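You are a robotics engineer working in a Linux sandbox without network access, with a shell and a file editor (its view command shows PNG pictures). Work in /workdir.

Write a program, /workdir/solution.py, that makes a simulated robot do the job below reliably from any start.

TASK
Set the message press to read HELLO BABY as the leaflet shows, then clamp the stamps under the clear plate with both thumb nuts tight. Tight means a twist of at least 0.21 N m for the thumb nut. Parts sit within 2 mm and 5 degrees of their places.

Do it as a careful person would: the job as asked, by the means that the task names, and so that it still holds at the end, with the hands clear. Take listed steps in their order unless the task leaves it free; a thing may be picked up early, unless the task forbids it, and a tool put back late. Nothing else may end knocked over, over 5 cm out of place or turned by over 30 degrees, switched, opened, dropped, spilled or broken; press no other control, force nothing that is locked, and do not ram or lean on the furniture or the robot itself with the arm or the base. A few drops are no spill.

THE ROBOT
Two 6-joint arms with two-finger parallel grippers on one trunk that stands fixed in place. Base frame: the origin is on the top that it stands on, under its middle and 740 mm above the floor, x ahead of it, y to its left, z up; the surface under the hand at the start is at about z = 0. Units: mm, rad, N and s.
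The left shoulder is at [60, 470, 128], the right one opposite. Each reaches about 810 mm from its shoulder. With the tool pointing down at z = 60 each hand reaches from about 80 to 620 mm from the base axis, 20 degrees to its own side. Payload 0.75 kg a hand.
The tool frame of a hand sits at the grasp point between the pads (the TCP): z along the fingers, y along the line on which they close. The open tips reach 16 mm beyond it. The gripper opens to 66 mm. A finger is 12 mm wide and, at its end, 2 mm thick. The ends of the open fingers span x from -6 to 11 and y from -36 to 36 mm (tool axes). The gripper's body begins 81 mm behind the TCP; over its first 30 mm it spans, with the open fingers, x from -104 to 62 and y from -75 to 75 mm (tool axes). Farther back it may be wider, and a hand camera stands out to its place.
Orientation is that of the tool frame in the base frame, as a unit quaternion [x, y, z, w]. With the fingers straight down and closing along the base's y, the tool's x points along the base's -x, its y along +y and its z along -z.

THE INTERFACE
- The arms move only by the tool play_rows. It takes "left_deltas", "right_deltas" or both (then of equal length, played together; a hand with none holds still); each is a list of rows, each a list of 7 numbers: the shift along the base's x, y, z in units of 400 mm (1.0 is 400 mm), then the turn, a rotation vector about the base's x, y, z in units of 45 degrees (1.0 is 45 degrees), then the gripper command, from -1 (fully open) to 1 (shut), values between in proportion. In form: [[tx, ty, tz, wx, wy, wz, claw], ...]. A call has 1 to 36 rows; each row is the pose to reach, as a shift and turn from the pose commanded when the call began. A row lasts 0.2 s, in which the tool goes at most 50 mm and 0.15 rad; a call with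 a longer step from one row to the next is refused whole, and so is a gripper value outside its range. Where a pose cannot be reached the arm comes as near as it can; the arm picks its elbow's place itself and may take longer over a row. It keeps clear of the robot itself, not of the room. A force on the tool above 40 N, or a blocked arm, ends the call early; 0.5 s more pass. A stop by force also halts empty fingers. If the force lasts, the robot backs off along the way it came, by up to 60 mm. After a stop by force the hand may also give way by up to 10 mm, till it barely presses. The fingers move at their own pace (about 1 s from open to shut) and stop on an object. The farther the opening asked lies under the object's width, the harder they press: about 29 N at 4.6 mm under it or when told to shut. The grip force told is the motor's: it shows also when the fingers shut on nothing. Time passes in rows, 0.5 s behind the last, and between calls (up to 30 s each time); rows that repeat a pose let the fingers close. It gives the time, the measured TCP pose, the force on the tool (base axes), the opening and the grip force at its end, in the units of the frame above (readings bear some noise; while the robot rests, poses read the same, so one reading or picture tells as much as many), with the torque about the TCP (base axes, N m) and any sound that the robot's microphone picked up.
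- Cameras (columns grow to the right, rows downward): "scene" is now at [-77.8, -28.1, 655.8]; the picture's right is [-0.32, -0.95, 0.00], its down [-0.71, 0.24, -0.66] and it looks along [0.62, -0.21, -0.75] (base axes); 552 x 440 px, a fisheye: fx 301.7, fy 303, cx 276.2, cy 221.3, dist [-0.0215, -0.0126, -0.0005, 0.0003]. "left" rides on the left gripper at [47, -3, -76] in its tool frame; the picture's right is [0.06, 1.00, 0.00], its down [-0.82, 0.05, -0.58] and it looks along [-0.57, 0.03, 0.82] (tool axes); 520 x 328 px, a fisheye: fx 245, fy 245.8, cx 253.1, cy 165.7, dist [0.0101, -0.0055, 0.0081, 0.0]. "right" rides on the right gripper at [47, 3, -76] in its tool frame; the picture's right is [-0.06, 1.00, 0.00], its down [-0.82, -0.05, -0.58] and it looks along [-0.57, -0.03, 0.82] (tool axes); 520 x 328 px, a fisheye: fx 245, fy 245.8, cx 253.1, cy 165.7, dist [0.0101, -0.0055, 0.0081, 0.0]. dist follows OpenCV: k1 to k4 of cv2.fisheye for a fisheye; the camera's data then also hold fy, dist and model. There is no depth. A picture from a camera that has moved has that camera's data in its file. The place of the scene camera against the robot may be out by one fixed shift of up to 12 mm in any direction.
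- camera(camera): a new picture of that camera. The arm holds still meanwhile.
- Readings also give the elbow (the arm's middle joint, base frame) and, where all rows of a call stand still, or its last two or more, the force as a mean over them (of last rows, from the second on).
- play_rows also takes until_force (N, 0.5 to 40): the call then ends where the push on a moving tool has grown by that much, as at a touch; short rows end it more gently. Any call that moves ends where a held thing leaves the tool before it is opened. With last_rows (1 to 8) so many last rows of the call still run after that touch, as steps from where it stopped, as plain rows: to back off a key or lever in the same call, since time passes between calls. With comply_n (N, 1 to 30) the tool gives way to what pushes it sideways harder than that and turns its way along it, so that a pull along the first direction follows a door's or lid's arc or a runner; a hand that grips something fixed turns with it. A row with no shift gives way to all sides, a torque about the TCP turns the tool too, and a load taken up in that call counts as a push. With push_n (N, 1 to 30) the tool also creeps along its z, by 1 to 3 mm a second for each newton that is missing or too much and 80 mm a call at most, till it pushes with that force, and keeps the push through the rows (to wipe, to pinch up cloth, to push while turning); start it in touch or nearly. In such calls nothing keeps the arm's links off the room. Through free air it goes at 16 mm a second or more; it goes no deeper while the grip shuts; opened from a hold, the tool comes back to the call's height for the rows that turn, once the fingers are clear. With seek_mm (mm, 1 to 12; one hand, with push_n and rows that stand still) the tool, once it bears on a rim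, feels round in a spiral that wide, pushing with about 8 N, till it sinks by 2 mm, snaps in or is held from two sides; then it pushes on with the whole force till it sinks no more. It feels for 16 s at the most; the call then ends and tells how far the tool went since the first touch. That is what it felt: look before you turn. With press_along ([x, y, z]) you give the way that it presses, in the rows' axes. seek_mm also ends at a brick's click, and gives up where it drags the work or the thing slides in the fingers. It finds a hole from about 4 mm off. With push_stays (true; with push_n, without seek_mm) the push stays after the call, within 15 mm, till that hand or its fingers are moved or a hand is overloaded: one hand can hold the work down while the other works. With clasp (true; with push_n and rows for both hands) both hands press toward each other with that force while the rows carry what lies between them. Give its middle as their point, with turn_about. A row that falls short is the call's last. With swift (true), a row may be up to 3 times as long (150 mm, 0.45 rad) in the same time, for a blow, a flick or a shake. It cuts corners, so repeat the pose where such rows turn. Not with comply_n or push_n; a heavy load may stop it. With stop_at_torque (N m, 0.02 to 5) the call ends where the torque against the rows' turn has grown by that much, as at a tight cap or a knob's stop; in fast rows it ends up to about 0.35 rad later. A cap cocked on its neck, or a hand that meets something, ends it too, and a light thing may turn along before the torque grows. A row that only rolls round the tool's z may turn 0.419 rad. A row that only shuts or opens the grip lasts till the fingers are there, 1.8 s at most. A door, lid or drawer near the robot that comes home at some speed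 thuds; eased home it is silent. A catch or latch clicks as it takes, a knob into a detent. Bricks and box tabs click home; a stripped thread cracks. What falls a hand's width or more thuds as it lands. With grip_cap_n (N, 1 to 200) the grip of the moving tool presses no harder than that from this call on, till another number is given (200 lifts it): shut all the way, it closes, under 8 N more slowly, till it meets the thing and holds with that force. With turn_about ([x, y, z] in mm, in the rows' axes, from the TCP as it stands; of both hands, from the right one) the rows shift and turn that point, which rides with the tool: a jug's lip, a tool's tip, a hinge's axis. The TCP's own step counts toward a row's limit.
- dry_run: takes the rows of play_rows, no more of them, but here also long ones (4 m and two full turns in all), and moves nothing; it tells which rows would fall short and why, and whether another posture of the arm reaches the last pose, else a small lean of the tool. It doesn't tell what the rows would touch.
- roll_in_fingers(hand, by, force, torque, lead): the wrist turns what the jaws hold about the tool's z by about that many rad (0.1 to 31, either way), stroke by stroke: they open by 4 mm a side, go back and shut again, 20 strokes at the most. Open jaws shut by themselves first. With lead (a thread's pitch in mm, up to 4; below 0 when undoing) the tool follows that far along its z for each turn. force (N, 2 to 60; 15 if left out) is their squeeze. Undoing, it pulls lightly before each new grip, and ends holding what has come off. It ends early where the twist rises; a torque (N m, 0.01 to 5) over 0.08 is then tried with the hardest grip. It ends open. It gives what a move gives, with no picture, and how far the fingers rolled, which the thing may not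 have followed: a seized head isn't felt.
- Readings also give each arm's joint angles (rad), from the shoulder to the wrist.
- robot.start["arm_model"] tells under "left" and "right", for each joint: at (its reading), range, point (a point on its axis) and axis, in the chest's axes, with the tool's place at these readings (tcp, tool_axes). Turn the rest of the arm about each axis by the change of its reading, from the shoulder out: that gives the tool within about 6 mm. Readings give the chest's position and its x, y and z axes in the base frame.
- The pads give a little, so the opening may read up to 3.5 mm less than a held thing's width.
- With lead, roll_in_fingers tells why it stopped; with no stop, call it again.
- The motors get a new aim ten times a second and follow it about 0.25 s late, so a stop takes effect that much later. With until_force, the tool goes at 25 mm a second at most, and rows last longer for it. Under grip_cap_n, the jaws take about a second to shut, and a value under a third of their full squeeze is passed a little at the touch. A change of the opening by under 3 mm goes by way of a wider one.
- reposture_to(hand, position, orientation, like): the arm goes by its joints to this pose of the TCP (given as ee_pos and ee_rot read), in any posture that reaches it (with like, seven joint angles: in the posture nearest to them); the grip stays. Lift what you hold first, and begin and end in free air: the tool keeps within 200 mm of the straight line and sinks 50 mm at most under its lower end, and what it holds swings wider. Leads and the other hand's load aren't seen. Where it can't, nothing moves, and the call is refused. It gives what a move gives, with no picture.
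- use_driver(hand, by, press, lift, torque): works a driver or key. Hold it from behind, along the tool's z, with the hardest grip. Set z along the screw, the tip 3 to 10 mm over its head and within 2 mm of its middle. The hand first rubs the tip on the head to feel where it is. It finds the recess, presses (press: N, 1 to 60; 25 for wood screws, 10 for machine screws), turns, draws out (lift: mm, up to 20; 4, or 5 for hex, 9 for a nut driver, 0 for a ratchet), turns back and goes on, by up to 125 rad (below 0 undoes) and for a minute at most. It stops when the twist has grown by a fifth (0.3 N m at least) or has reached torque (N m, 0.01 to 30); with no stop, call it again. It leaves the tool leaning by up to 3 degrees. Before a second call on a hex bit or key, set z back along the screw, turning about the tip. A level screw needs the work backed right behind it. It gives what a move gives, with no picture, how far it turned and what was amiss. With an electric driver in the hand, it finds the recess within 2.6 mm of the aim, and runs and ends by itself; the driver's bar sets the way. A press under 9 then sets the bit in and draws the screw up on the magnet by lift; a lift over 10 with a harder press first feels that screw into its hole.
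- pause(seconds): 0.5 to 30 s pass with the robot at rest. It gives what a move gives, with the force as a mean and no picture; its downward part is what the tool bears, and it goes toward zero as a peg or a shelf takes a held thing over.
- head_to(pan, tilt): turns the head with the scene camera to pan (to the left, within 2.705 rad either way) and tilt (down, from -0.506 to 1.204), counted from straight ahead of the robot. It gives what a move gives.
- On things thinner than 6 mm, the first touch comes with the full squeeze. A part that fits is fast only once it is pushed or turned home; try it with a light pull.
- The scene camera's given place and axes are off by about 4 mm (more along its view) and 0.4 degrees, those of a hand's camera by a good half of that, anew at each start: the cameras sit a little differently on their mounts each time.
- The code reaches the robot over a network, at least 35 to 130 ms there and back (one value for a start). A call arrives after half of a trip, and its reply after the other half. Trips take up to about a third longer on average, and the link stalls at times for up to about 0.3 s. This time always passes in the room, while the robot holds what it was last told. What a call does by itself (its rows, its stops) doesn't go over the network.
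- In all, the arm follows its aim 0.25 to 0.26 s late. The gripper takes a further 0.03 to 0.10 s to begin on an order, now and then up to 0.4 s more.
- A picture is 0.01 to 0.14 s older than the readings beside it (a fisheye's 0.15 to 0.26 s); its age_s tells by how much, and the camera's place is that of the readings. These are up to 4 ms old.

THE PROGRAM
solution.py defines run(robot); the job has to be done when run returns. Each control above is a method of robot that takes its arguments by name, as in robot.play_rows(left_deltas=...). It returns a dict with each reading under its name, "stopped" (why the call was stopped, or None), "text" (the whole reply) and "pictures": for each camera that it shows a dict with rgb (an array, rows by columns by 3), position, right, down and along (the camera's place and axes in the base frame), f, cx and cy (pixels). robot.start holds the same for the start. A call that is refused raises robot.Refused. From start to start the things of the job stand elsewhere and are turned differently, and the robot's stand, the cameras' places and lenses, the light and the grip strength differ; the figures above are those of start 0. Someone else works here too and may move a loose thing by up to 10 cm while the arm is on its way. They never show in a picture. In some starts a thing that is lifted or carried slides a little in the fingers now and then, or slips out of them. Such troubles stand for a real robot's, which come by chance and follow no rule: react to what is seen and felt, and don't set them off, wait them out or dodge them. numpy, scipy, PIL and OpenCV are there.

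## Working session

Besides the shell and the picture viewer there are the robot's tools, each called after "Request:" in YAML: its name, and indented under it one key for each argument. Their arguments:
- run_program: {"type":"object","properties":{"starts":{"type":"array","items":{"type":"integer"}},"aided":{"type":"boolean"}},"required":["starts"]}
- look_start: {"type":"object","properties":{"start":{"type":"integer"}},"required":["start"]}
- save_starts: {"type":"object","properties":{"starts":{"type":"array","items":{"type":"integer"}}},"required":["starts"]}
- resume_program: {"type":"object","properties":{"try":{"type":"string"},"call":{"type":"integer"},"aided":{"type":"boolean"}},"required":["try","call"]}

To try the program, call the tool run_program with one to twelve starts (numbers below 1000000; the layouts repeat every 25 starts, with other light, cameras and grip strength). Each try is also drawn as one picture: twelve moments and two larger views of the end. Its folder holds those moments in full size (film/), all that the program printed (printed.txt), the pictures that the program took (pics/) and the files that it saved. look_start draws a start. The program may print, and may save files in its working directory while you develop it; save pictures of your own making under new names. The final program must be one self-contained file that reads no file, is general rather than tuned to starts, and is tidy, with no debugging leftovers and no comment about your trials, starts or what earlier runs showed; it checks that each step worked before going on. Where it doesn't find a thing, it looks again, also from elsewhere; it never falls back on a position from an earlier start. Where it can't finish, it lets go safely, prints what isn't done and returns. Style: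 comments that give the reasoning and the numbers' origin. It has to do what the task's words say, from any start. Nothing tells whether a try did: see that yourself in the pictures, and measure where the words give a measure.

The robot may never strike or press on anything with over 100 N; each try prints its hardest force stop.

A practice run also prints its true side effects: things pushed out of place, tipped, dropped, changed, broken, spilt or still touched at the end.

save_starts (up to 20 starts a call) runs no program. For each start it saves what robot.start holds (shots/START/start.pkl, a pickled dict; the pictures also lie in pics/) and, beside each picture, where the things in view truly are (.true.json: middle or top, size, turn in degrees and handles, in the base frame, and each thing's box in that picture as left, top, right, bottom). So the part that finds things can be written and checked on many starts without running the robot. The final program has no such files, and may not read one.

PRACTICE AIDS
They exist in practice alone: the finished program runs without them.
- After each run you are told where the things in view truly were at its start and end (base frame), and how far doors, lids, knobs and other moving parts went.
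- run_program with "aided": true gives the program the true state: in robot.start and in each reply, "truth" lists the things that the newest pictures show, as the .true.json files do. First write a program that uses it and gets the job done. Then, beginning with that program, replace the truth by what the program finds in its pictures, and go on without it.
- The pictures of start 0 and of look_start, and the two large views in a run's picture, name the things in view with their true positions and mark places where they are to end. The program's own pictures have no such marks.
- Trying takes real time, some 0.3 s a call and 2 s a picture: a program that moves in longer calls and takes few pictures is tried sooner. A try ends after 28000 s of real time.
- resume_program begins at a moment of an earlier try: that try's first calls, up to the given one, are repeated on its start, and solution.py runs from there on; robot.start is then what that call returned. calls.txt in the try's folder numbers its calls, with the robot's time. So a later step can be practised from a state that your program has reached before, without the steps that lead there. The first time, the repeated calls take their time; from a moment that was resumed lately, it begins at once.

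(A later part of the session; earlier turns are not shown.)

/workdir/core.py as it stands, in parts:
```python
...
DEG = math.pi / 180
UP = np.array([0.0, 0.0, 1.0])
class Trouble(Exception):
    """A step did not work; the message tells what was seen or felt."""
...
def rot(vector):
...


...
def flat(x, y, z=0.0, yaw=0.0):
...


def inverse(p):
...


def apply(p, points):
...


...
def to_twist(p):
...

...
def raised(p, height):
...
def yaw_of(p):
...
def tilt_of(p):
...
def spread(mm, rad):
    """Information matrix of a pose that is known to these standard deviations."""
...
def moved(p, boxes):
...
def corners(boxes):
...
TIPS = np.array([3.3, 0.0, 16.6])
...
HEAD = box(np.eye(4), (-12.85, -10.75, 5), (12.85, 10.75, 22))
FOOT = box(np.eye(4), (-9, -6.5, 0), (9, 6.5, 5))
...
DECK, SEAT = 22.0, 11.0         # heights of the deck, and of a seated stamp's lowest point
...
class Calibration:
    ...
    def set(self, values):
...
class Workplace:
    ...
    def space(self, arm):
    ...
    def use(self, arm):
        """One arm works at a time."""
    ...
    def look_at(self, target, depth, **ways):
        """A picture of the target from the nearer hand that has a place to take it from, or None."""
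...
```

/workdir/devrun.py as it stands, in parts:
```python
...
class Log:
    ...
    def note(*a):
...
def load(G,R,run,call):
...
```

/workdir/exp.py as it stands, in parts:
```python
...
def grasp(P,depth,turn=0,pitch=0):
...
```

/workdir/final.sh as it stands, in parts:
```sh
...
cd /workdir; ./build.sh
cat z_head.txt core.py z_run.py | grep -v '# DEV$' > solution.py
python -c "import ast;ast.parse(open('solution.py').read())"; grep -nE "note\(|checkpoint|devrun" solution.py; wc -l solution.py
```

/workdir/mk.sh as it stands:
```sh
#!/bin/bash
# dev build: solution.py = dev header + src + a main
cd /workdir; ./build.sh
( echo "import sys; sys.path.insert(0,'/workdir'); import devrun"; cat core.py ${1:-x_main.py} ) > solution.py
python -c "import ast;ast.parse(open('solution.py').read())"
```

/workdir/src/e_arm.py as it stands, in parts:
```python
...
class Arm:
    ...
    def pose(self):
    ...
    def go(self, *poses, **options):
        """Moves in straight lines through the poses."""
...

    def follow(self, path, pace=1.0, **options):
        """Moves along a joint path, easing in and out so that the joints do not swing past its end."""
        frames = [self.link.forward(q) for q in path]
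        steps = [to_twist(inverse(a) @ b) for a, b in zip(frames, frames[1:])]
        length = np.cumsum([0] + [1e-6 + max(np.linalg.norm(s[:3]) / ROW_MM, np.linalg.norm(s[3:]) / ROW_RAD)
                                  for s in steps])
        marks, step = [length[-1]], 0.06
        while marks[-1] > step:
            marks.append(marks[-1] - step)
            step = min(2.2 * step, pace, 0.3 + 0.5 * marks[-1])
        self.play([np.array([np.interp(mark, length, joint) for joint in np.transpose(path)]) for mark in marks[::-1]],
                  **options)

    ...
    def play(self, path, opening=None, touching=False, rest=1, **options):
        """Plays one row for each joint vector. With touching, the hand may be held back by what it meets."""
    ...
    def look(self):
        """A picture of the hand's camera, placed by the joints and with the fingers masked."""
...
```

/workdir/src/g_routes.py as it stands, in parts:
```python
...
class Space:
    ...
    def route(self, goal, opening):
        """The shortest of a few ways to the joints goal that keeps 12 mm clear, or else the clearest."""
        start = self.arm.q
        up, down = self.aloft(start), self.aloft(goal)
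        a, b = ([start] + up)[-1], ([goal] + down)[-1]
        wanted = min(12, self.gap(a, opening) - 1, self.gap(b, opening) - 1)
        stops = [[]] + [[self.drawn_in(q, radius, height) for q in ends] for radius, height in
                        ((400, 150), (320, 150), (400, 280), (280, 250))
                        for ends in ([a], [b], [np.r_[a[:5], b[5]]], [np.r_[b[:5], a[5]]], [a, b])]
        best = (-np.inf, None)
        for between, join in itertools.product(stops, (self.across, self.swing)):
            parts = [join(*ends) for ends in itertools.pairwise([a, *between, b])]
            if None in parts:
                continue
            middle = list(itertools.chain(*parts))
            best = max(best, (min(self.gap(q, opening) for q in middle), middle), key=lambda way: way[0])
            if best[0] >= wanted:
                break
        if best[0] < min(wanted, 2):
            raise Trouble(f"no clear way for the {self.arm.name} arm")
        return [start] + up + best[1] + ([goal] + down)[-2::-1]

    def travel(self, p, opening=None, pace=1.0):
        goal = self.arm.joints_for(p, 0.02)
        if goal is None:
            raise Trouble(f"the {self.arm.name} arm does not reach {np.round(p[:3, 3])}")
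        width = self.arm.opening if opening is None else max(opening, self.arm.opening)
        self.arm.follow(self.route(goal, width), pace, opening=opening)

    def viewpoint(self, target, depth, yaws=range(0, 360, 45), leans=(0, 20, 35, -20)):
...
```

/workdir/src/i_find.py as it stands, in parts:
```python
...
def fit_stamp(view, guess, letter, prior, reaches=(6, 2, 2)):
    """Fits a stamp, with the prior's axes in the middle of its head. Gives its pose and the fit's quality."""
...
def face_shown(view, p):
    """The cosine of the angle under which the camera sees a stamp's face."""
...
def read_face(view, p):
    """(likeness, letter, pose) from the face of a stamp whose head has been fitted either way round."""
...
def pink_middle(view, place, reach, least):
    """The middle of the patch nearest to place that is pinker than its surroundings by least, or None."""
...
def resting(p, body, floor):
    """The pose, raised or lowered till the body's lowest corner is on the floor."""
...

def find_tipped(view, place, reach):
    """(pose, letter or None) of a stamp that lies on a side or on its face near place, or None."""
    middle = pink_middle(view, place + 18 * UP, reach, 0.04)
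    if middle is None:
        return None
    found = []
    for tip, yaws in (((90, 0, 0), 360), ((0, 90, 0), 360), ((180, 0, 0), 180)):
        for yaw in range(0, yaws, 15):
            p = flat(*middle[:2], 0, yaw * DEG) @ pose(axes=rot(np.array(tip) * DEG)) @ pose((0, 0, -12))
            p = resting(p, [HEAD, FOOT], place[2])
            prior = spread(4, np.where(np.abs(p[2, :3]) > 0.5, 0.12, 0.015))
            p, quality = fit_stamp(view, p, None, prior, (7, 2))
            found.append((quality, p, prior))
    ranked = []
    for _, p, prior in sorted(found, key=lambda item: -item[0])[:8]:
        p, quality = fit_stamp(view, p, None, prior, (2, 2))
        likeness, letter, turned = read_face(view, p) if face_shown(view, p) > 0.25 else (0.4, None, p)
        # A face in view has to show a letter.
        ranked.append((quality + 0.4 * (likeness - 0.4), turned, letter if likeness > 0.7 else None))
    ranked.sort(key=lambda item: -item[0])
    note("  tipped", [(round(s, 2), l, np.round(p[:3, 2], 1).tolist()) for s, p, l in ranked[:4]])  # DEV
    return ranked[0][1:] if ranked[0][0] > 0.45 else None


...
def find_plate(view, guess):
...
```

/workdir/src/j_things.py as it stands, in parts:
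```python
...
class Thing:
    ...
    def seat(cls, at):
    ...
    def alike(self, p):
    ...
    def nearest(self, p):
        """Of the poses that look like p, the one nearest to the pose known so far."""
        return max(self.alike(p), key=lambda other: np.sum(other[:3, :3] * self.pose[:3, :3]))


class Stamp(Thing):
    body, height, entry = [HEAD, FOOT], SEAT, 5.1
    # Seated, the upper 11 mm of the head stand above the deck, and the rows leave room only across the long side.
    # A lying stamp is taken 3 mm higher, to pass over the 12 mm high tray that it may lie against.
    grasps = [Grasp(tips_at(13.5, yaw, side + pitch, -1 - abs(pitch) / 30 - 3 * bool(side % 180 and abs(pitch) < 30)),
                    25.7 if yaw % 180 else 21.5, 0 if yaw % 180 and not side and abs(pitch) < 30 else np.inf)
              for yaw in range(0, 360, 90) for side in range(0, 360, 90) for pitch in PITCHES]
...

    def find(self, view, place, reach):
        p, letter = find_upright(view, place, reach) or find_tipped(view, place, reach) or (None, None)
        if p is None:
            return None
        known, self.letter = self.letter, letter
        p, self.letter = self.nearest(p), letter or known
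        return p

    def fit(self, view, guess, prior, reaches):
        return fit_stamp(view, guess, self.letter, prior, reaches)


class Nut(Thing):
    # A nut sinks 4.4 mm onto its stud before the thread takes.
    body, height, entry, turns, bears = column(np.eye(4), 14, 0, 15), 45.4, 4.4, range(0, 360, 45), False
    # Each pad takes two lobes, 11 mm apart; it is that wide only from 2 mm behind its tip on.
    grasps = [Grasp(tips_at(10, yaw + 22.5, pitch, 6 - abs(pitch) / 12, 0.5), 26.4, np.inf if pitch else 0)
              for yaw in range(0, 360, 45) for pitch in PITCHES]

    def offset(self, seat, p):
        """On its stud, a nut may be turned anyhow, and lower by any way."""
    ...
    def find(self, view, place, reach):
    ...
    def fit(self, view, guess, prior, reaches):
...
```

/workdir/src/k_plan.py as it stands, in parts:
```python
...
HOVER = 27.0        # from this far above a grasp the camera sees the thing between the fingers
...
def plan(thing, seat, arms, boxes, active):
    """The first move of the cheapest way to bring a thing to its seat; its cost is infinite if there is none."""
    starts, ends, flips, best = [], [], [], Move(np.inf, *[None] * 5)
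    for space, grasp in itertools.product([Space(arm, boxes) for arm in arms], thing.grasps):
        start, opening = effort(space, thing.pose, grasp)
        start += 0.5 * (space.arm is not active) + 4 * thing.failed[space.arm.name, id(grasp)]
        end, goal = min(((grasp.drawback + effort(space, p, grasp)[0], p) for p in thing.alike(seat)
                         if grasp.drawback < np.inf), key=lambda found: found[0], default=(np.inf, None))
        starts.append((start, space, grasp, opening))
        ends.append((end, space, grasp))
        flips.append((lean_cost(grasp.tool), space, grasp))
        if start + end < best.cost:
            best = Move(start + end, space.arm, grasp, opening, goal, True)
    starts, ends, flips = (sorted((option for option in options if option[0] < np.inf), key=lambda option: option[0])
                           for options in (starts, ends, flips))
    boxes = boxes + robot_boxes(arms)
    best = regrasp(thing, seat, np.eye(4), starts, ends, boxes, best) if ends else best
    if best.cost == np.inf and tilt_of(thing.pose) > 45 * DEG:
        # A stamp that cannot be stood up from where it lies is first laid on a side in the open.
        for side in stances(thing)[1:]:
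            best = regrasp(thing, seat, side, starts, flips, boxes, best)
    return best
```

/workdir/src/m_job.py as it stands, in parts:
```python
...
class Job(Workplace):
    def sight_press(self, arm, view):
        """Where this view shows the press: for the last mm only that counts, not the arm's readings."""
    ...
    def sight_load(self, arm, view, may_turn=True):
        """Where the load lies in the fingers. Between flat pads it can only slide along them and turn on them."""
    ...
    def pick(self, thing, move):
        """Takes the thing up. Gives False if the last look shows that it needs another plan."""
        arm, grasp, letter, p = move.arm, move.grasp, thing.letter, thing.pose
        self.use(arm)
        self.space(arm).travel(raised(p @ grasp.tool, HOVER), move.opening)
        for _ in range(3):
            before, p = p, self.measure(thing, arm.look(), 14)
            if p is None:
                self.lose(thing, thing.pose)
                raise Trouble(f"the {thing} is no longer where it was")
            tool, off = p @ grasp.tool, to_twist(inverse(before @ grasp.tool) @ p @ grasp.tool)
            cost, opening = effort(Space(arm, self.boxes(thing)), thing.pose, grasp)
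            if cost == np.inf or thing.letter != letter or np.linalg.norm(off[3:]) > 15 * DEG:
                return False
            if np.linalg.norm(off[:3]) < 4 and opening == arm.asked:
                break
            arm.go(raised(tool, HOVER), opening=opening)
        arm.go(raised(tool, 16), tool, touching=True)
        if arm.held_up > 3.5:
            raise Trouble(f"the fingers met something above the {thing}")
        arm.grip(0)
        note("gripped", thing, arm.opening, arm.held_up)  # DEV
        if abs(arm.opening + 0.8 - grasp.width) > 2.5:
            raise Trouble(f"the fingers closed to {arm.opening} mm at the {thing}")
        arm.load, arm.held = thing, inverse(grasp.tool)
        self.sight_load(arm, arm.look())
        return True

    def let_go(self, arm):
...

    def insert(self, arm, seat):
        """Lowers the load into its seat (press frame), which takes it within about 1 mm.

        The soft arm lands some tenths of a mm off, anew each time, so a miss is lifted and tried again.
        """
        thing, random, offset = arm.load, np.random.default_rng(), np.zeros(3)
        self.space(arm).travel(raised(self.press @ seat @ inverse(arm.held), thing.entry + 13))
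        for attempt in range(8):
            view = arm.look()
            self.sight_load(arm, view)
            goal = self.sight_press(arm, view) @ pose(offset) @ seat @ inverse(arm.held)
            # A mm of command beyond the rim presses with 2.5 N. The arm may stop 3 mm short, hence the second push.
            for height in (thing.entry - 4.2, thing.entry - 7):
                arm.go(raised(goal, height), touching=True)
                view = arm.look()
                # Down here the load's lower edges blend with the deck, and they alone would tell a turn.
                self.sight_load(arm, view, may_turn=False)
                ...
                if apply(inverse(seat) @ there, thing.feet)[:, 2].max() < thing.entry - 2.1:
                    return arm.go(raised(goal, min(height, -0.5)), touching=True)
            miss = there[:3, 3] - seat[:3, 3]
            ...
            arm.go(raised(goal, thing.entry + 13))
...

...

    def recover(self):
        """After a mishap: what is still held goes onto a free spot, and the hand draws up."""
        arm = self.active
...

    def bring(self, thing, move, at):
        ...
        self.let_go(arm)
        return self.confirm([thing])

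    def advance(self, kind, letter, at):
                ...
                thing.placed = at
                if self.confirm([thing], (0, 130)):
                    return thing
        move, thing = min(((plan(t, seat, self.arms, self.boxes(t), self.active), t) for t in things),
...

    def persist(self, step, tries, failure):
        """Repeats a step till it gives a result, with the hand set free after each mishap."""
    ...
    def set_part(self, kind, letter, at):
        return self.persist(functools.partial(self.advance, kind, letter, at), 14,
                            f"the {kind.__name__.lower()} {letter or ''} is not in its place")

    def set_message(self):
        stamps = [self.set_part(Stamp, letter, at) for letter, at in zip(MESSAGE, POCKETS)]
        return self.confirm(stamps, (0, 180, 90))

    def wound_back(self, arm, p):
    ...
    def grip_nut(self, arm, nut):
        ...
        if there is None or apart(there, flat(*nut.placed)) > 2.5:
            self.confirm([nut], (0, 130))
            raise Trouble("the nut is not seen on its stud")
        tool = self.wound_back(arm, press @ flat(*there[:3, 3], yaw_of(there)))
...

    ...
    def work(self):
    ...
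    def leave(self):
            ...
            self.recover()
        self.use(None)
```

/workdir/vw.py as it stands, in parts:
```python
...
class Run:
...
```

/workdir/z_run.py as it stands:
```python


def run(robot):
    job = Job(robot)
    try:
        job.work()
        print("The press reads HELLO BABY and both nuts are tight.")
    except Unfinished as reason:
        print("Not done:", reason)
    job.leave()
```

```bash
cd /workdir; cp -r src src_ctx7; python - <<'E'
import re
def sub(f,a,b):
    s=open(f).read();assert s.count(a)==1,(f,a,s.count(a));open(f,'w').write(s.replace(a,b))
g='src/g_routes.py'
sub(g,'''        """The shortest of a few ways to the joints goal that keeps 12 mm clear, or else the clearest."""
''','''        """The shortest of a few ways to the joints goal that keeps 12 mm clear, or else the clearest.

        It comes in two legs: up and across, and down.
        """
''')
sub(g,'''        return [start] + up + best[1] + ([goal] + down)[-2::-1]
''','''        return up + best[1], ([goal] + down)[-2::-1]
''')
sub(g,'''    def travel(self, p, opening=None, pace=1.0):
''','''    def travel(self, p, opening=None):
        """The hand halts between the legs: the lagging joints would cut the corner and stick 10 mm off."""
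''')
sub(g,'''        self.arm.follow(self.route(goal, width), pace, opening=opening)
''','''        for leg in filter(None, self.route(goal, width)):
            self.arm.follow([self.arm.q] + leg, opening=opening)
''')
e='src/e_arm.py'
sub(e,'def follow(self, path, pace=1.0, **options):','def follow(self, path, **options):')
sub(e,'step = min(2.2 * step, pace, 0.3 + 0.5 * marks[-1])','step = min(2.2 * step, 1, 0.3 + 0.5 * marks[-1])')

i='src/i_find.py'
sub(i,'''def find_tipped(view, place, reach):
    """(pose, letter or None) of a stamp that lies on a side or on its face near place, or None."""
    middle = pink_middle(view, place + 18 * UP, reach, 0.04)
    if middle is None:
        return None
    found = []
    for tip, yaws in (((90, 0, 0), 360), ((0, 90, 0), 360), ((180, 0, 0), 180)):
        for yaw in range(0, yaws, 15):
            p = flat(*middle[:2], 0, yaw * DEG) @ pose(axes=rot(np.array(tip) * DEG)) @ pose((0, 0, -12))
            p = resting(p, [HEAD, FOOT], place[2])
            prior = spread(4, np.where(np.abs(p[2, :3]) > 0.5, 0.12, 0.015))
            p, quality = fit_stamp(view, p, None, prior, (7, 2))
            found.append((quality, p, prior))
    ranked = []
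    for _, p, prior in sorted(found, key=lambda item: -item[0])[:8]:
        p, quality = fit_stamp(view, p, None, prior, (2, 2))
        likeness, letter, turned = read_face(view, p) if face_shown(view, p) > 0.25 else (0.4, None, p)
        # A face in view has to show a letter.
        ranked.append((quality + 0.4 * (likeness - 0.4), turned, letter if likeness > 0.7 else None))
''','''def find_tipped(view, place, reach, known):
    """(pose, letter or None) of a stamp that lies on a side or on its face near place, or None.

    From some sides several poses fit about as well, so the known one is given a head start.
    """
    def fitted(p, reaches):
        return fit_stamp(view, p, None, spread(4, np.where(np.abs(p[2, :3]) > 0.5, 0.12, 0.015)), reaches)

    middle = pink_middle(view, place + 18 * UP, reach, 0.04)
    if middle is None:
        return None
    guesses = [flat(*middle[:2], 0, yaw * DEG) @ pose(axes=rot(np.array(tip) * DEG)) @ pose((0, 0, -12))
               for tip, yaws in (((90, 0, 0), 360), ((0, 90, 0), 360), ((180, 0, 0), 180)) for yaw in range(0, yaws, 15)]
    found = sorted((fitted(resting(p, [HEAD, FOOT], place[2]), (7, 2)) for p in guesses), key=lambda item: -item[1])
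    starts = [(p, 0.0) for p, _ in found[:8]]
    if tilt_of(known) > 45 * DEG:
        starts.append((fitted(known, (7, 2))[0], 0.15))
    ranked = []
    for start, lead in starts:
        p, quality = fitted(start, (2, 2))
        likeness, letter, turned = read_face(view, p) if face_shown(view, p) > 0.25 else (0.4, None, p)
        # A face in view has to show a letter.
        ranked.append((quality + lead + 0.4 * (likeness - 0.4), turned, letter if likeness > 0.7 else None))
''')

j='src/j_things.py'
sub(j,"find_tipped(view, place, reach) or (None, None)","find_tipped(view, place, reach, self.pose) or (None, None)")
sub(j,'''        return max(self.alike(p), key=lambda other: np.sum(other[:3, :3] * self.pose[:3, :3]))
''','''        return max(self.alike(p), key=lambda other: np.sum(other[:3, :3] * self.pose[:3, :3]))

    def seated(self, view, seat):
        """The pose at which the view shows the thing in its seat, to the task's 2 mm and 5 degrees, or None."""
        p = self.find(view, self.pose[:3, 3], 8)
        off = np.full(6, np.inf) if p is None else self.offset(seat, p)
        note("seated?", self, off)  # DEV
        return p if np.abs(off[:3]).max() < 2 and np.linalg.norm(off[3:]) < 5 * DEG else None
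''')
sub(j,'''        return fit_stamp(view, guess, self.letter, prior, reaches)
''','''        return fit_stamp(view, guess, self.letter, prior, reaches)

    def seated(self, view, seat):
        """A pocket leaves 0.7 mm and 2 degrees of play. A stamp on its rim is higher, and so seems to stand aside."""
        p, quality = self.fit(view, seat, spread((0.6, 0.6, 0.3), (0.01, 0.01, 0.025)), (4, 2, 2))
        likeness, letter, p = read_face(view, p)
        off = self.offset(seat, p)
        note("seated?", self, letter, likeness, quality, off)  # DEV
        reads = letter == self.letter and likeness > 0.85 and quality > 0.55
        return p if reads and math.hypot(*off[:2]) < 0.9 and abs(off[5]) < 2 * DEG else None
''')
sub(j,'''    def find(self, view, place, reach):
        return find_plate(view, self.pose)
''','''    def find(self, view, place, reach):
        return find_plate(view, self.pose)
''')
sub('src/k_plan.py',"+ 4 * thing.failed[","+ 12 * thing.failed[")

m='src/m_job.py'
sub(m,'''        arm.load, arm.held = thing, inverse(grasp.tool)
        self.sight_load(arm, arm.look())
''','''        arm.load, arm.held = thing, inverse(grasp.tool)
        arm.go(raised(tool, HOVER))
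        self.sight_load(arm, arm.look())
''')
s=open(m).read()
a=s.index('    def insert(self, arm, seat):');b=s.index('    def recover(self):')
s=s[:a]+'''    def push(self, arm, seat, tool):
        """Sends the tool there. Gives whether the load has passed the rim of its seat, and how far off it is."""
        arm.go(tool, touching=True)
        view = arm.look()
        # Down here the load's lower edges blend with the deck, and they alone would tell a turn.
        self.sight_load(arm, view, may_turn=False)
        there = inverse(self.sight_press(arm, view)) @ view.pose @ inverse(arm.mount) @ arm.held
        note("insert", to_twist(inverse(seat) @ there), arm.held_up)  # DEV
        return apply(inverse(seat) @ there, arm.load.feet)[:, 2].max() < arm.load.entry - 2.1, (there - seat)[:3, 3]

    def insert(self, arm, seat):
        """Lowers the load into its seat (press frame), which takes it within about 1 mm.

        The soft arm lands some tenths of a mm off, anew each time, so a miss is lifted and tried again.
        """
        thing, random, offset = arm.load, np.random.default_rng(), np.zeros(3)
        self.space(arm).travel(raised(self.press @ seat @ inverse(arm.held), thing.entry + 13))
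        for attempt in range(8):
            view = arm.look()
            self.sight_load(arm, view)
            if apply(seat @ inverse(arm.held), TIPS)[2] < DECK - 1:
                raise Trouble(f"the {thing} lies too deep in the fingers")
            goal = self.sight_press(arm, view) @ pose(offset) @ seat @ inverse(arm.held)
            note("attempt", attempt, apply(seat @ inverse(arm.held), TIPS)[2] - DECK)  # DEV
            # A mm of command beyond the rim presses with 2.5 N. The arm may stop 3 mm short, hence the second push.
            for height in (thing.entry - 4.2, thing.entry - 7):
                inside, miss = self.push(arm, seat, raised(goal, height))
                if inside:
                    break
            if inside and self.push(arm, seat, raised(goal, min(height - 0.7, -0.5)))[0]:
                return
            offset = (0.5 * (offset - miss) + random.normal(0, 0.1 * attempt, 3)) * (1, 1, 0)
            arm.go(raised(goal, thing.entry + 13))
        raise Trouble(f"the {thing} does not go into its place")

    def seated(self, thing, view):
        """Whether the view, if there is one, shows the thing in the place where it has been set."""
        p = None if view is None else thing.seated(view, self.sight_press(self.active, view) @ thing.seat(thing.placed))
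        if p is not None:
            thing.pose, thing.measured = p, True
        return p is not None

    def confirm(self, thing, view=None):
        """Checks a placed thing. Unless this view or two of three close looks show it seated, it counts as loose."""
        if self.seated(thing, view):
            return True
        votes = collections.Counter()
        for turn in (0, 120, 240):
            if 2 not in votes.values():
                view = self.look_at(thing.middle[:3, 3], 75, yaws=[turn + d for d in (0, 50, -50)])
                votes[self.seated(thing, view)] += 1
        if votes[True] < 2:
            print(f"the {thing} is not seen in its place")
            thing.placed, thing.measured, thing.looks, self.lost = None, False, 0, thing.pose
        return votes[True] == 2

'''+s[b:]
open(m,'w').write(s)
sub(m,"        return self.confirm([thing])\n","        return self.confirm(thing, arm.look())\n")
sub(m,"                if self.confirm([thing], (0, 130)):\n","                if self.confirm(thing):\n")
sub(m,"            self.confirm([nut], (0, 130))\n","            self.confirm(nut)\n")
sub(m,"letter, at), 14,","letter, at), 25,")
sub(m,'''        return self.confirm(stamps, (0, 180, 90))
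''','''        # With the rows along the hand's x, the fingers hide none of them.
        view = self.look_at(apply(self.press, DECK * UP), 90, yaws=yaw_of(self.press) / DEG + np.array([90, 270]))
        return all([self.confirm(stamp, view) for stamp in stamps])
''')
E
grep -n "pace" src/*.py; grep -n "def find_nut" -A12 src/i_find.py | head -5
```

```text
src/c_models.py:35:                                         (np.linspace(-104, 62, 11), (-25, 0, 25), (-81, -111)),
src/e_arm.py:126:        self.play(np.linspace(self.q, goal, 2 + int(abs(angle - self.rolled) / step))[1:], rest=2, **options)
src/f_survey.py:67:        shares = np.array(list(itertools.product((-1, 1), np.linspace(-1, 1, 5), np.linspace(-1, 1, 5))))
src/g_routes.py:12:class Space:
src/g_routes.py:30:        forearm = apply(self.arm.base, np.linspace(frames[2][:3, 3], frames[3][:3, 3], 12))
src/g_routes.py:68:        return list(np.linspace(a, b, count)[1:])
src/h_calibrate.py:89:        space = Space(arm, boxes)
src/h_calibrate.py:90:        p = space.viewpoint(apply(press, (0, 10 * side, DECK)), depth, [side * yaw], (lean, lean + 14, lean + 28))
src/h_calibrate.py:92:            space.travel(p, FULL_OPENING)
src/j_things.py:50:        return np.vstack([apply(middle, list(itertools.product(*(np.linspace(-h, h, 2 + int(h / 6)) for h in half))))
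src/k_plan.py:19:def effort(space, p, grasp):
src/k_plan.py:22:    q = space.arm.joints_for(tool, 0.1) if lean_cost(tool) < np.inf else None
src/k_plan.py:23:    above = None if q is None else space.arm.joints_for(raised(tool, HOVER), 0.07)
src/k_plan.py:26:    cost = lean_cost(tool) + 0.05 * abs(q[5]) + 4 * max(0, 0.6 + space.arm.link.crank - above[2])
src/k_plan.py:28:        room, body = space.gaps(q, grasp.width + play)
src/k_plan.py:37:    """(cost, option) of the best of the options (cost so far, space, grasp), sorted by cost, at p."""
src/k_plan.py:40:        cost, space, grasp = option[:3]
src/k_plan.py:42:            best = min(best, (cost + effort(space, p, grasp)[0], option), key=lambda found: found[0])
src/k_plan.py:84:    for space, grasp in itertools.product([Space(arm, boxes) for arm in arms], thing.grasps):
src/k_plan.py:85:        start, opening = effort(space, thing.pose, grasp)
src/k_plan.py:86:        start += 0.5 * (space.arm is not active) + 12 * thing.failed[space.arm.name, id(grasp)]
src/k_plan.py:87:        end, goal = min(((grasp.drawback + effort(space, p, grasp)[0], p) for p in thing.alike(seat)
src/k_plan.py:89:        starts.append((start, space, grasp, opening))
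src/k_plan.py:90:        ends.append((end, space, grasp))
src/k_plan.py:91:        flips.append((lean_cost(grasp.tool), space, grasp))
src/k_plan.py:93:            best = Move(start + end, space.arm, grasp, opening, goal, True)
src/l_place.py:19:    def space(self, arm):
src/l_place.py:20:        return Space(arm, self.boxes(arm.load), None if arm.load is None else apply(arm.held, arm.load.outline()))
src/l_place.py:24:        self.space(arm).travel(pose(arm.shoulder + (230, 0, 100)) @ hand_down(), FULL_OPENING)
src/l_place.py:116:            p = self.space(arm).viewpoint(target, depth, **ways)
src/l_place.py:119:                self.space(arm).travel(p, FULL_OPENING)
src/m_job.py:44:        self.space(arm).travel(raised(p @ grasp.tool, HOVER), move.opening)
src/m_job.py:51:            cost, opening = effort(Space(arm, self.boxes(thing)), thing.pose, grasp)
src/m_job.py:74:        arm.follow([arm.q] + (arm.straight(arm.q, raised(arm.pose, 35)) or Space(arm, self.boxes()).aloft(arm.q) or [arm.q]))
src/m_job.py:78:        self.space(arm).travel(raised(p @ inverse(arm.held), 20))
src/m_job.py:104:        self.space(arm).travel(raised(self.press @ seat @ inverse(arm.held), thing.entry + 13))
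src/m_job.py:158:            space, grasp = Space(arm, self.boxes(thing)), Grasp(inverse(arm.held), arm.opening, 0)
src/m_job.py:162:                    if effort(space, p, grasp)[0] < 20:
src/m_job.py:281:        self.space(arm).travel(raised(self.wound_back(arm, self.press @ flat(*at, nut.pose[2, 3])), HOVER), 44)
149:def find_nut(view, place, reach):
150-    middle = pink_middle(view, place + 12 * UP, reach, 0.3)
151-    if middle is None:
152-        return None
153-    p, quality = max((fit_round(view, flat(*middle[:2], place[2], yaw * DEG), nut_lines, spread(3, (0.015, 0.015, 0.15)),
```

```bash
cd /workdir; python - <<'E'
def sub(f,a,b):
    s=open(f).read();assert s.count(a)==1,(f,a,s.count(a));open(f,'w').write(s.replace(a,b))
j='src/j_things.py';m='src/m_job.py'
sub(j,'''        p = self.find(view, self.pose[:3, 3], 8)
''','''        self.pose = self.nearest(seat)
        p = self.find(view, seat[:3, 3], 8)
''')
sub(m,"min(height - 0.7, -0.5)","min(height, -0.5)")
sub(m,'''            if inside and self.push(''','''            # A load let go on the rim would tip, so a second picture has to agree.
            if inside and self.push(''')
sub(m,'''        self.use(None)''','''        self.use(None)
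        return True''')
open('z_run.py','w').write('''

def run(robot):
    job = Job(robot)
    try:
        job.work()
        print("The press reads HELLO BABY, and both nuts are tight.")
    except Exception as reason:
        print(f"Not done: {reason}. The steps after that one are not done either.")
    with contextlib.suppress(Unfinished):
        job.persist(job.leave, 3, "the hand is not parked")
''')
E
./mk.sh; python - <<'E'
import os;os.chdir('/workdir')
from vw import *
R=Run('016_start35')
t=Stamp(np.eye(4))
import re
P={49:(104.56,20.87),51:(135,25.5),52:(135,25.5),53:(108.5,25.8),54:(121.3,26.8),55:(134,26),56:(107.6,25.4),57:(106.2,26.7)}
t.pose=flat(121,26,0)
for i in (51,52,53,54,55,56,57):
    v=R.view(i);bottom=corners(moved(t.pose,t.body))[:,2].min();p=t.find(v,np.r_[t.middle[:2,3],bottom],14 if i>51 else 18)
    print(i,None if p is None else (p[:3,3],p[:3,2],p[:3,0]),t.letter)
    if p is not None: t.pose=resting(p,t.body,0)
E
```

```text
51 (array([135.  ,  25.46,  10.08]), array([-1.  ,  0.  , -0.01]), array([-0.  , -1.  ,  0.01])) None
52 (array([108.53,  25.78,   8.87]), array([ 1.  , -0.01,  0.03]), array([-0.01, -1.  , -0.01])) None
53 (array([106.52,  26.54,  10.27]), array([ 1.  , -0.02,  0.  ]), array([-0.02, -1.  , -0.01])) L
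54 (array([106.59,  25.96,   9.04]), array([ 1.  , -0.02,  0.02]), array([-0.02, -1.  , -0.01])) L
55 (array([107.67,  25.42,   9.95]), array([ 1.  , -0.03,  0.03]), array([-0.03, -1.  , -0.  ])) L
56 (array([106.24,  26.74,  10.48]), array([ 1.  , -0.01,  0.  ]), array([-0.01, -1.  , -0.01])) L
57 (array([106.61,  26.52,  10.72]), array([ 1.  , -0.01, -0.01]), array([-0.01, -1.  , -0.01])) L
```

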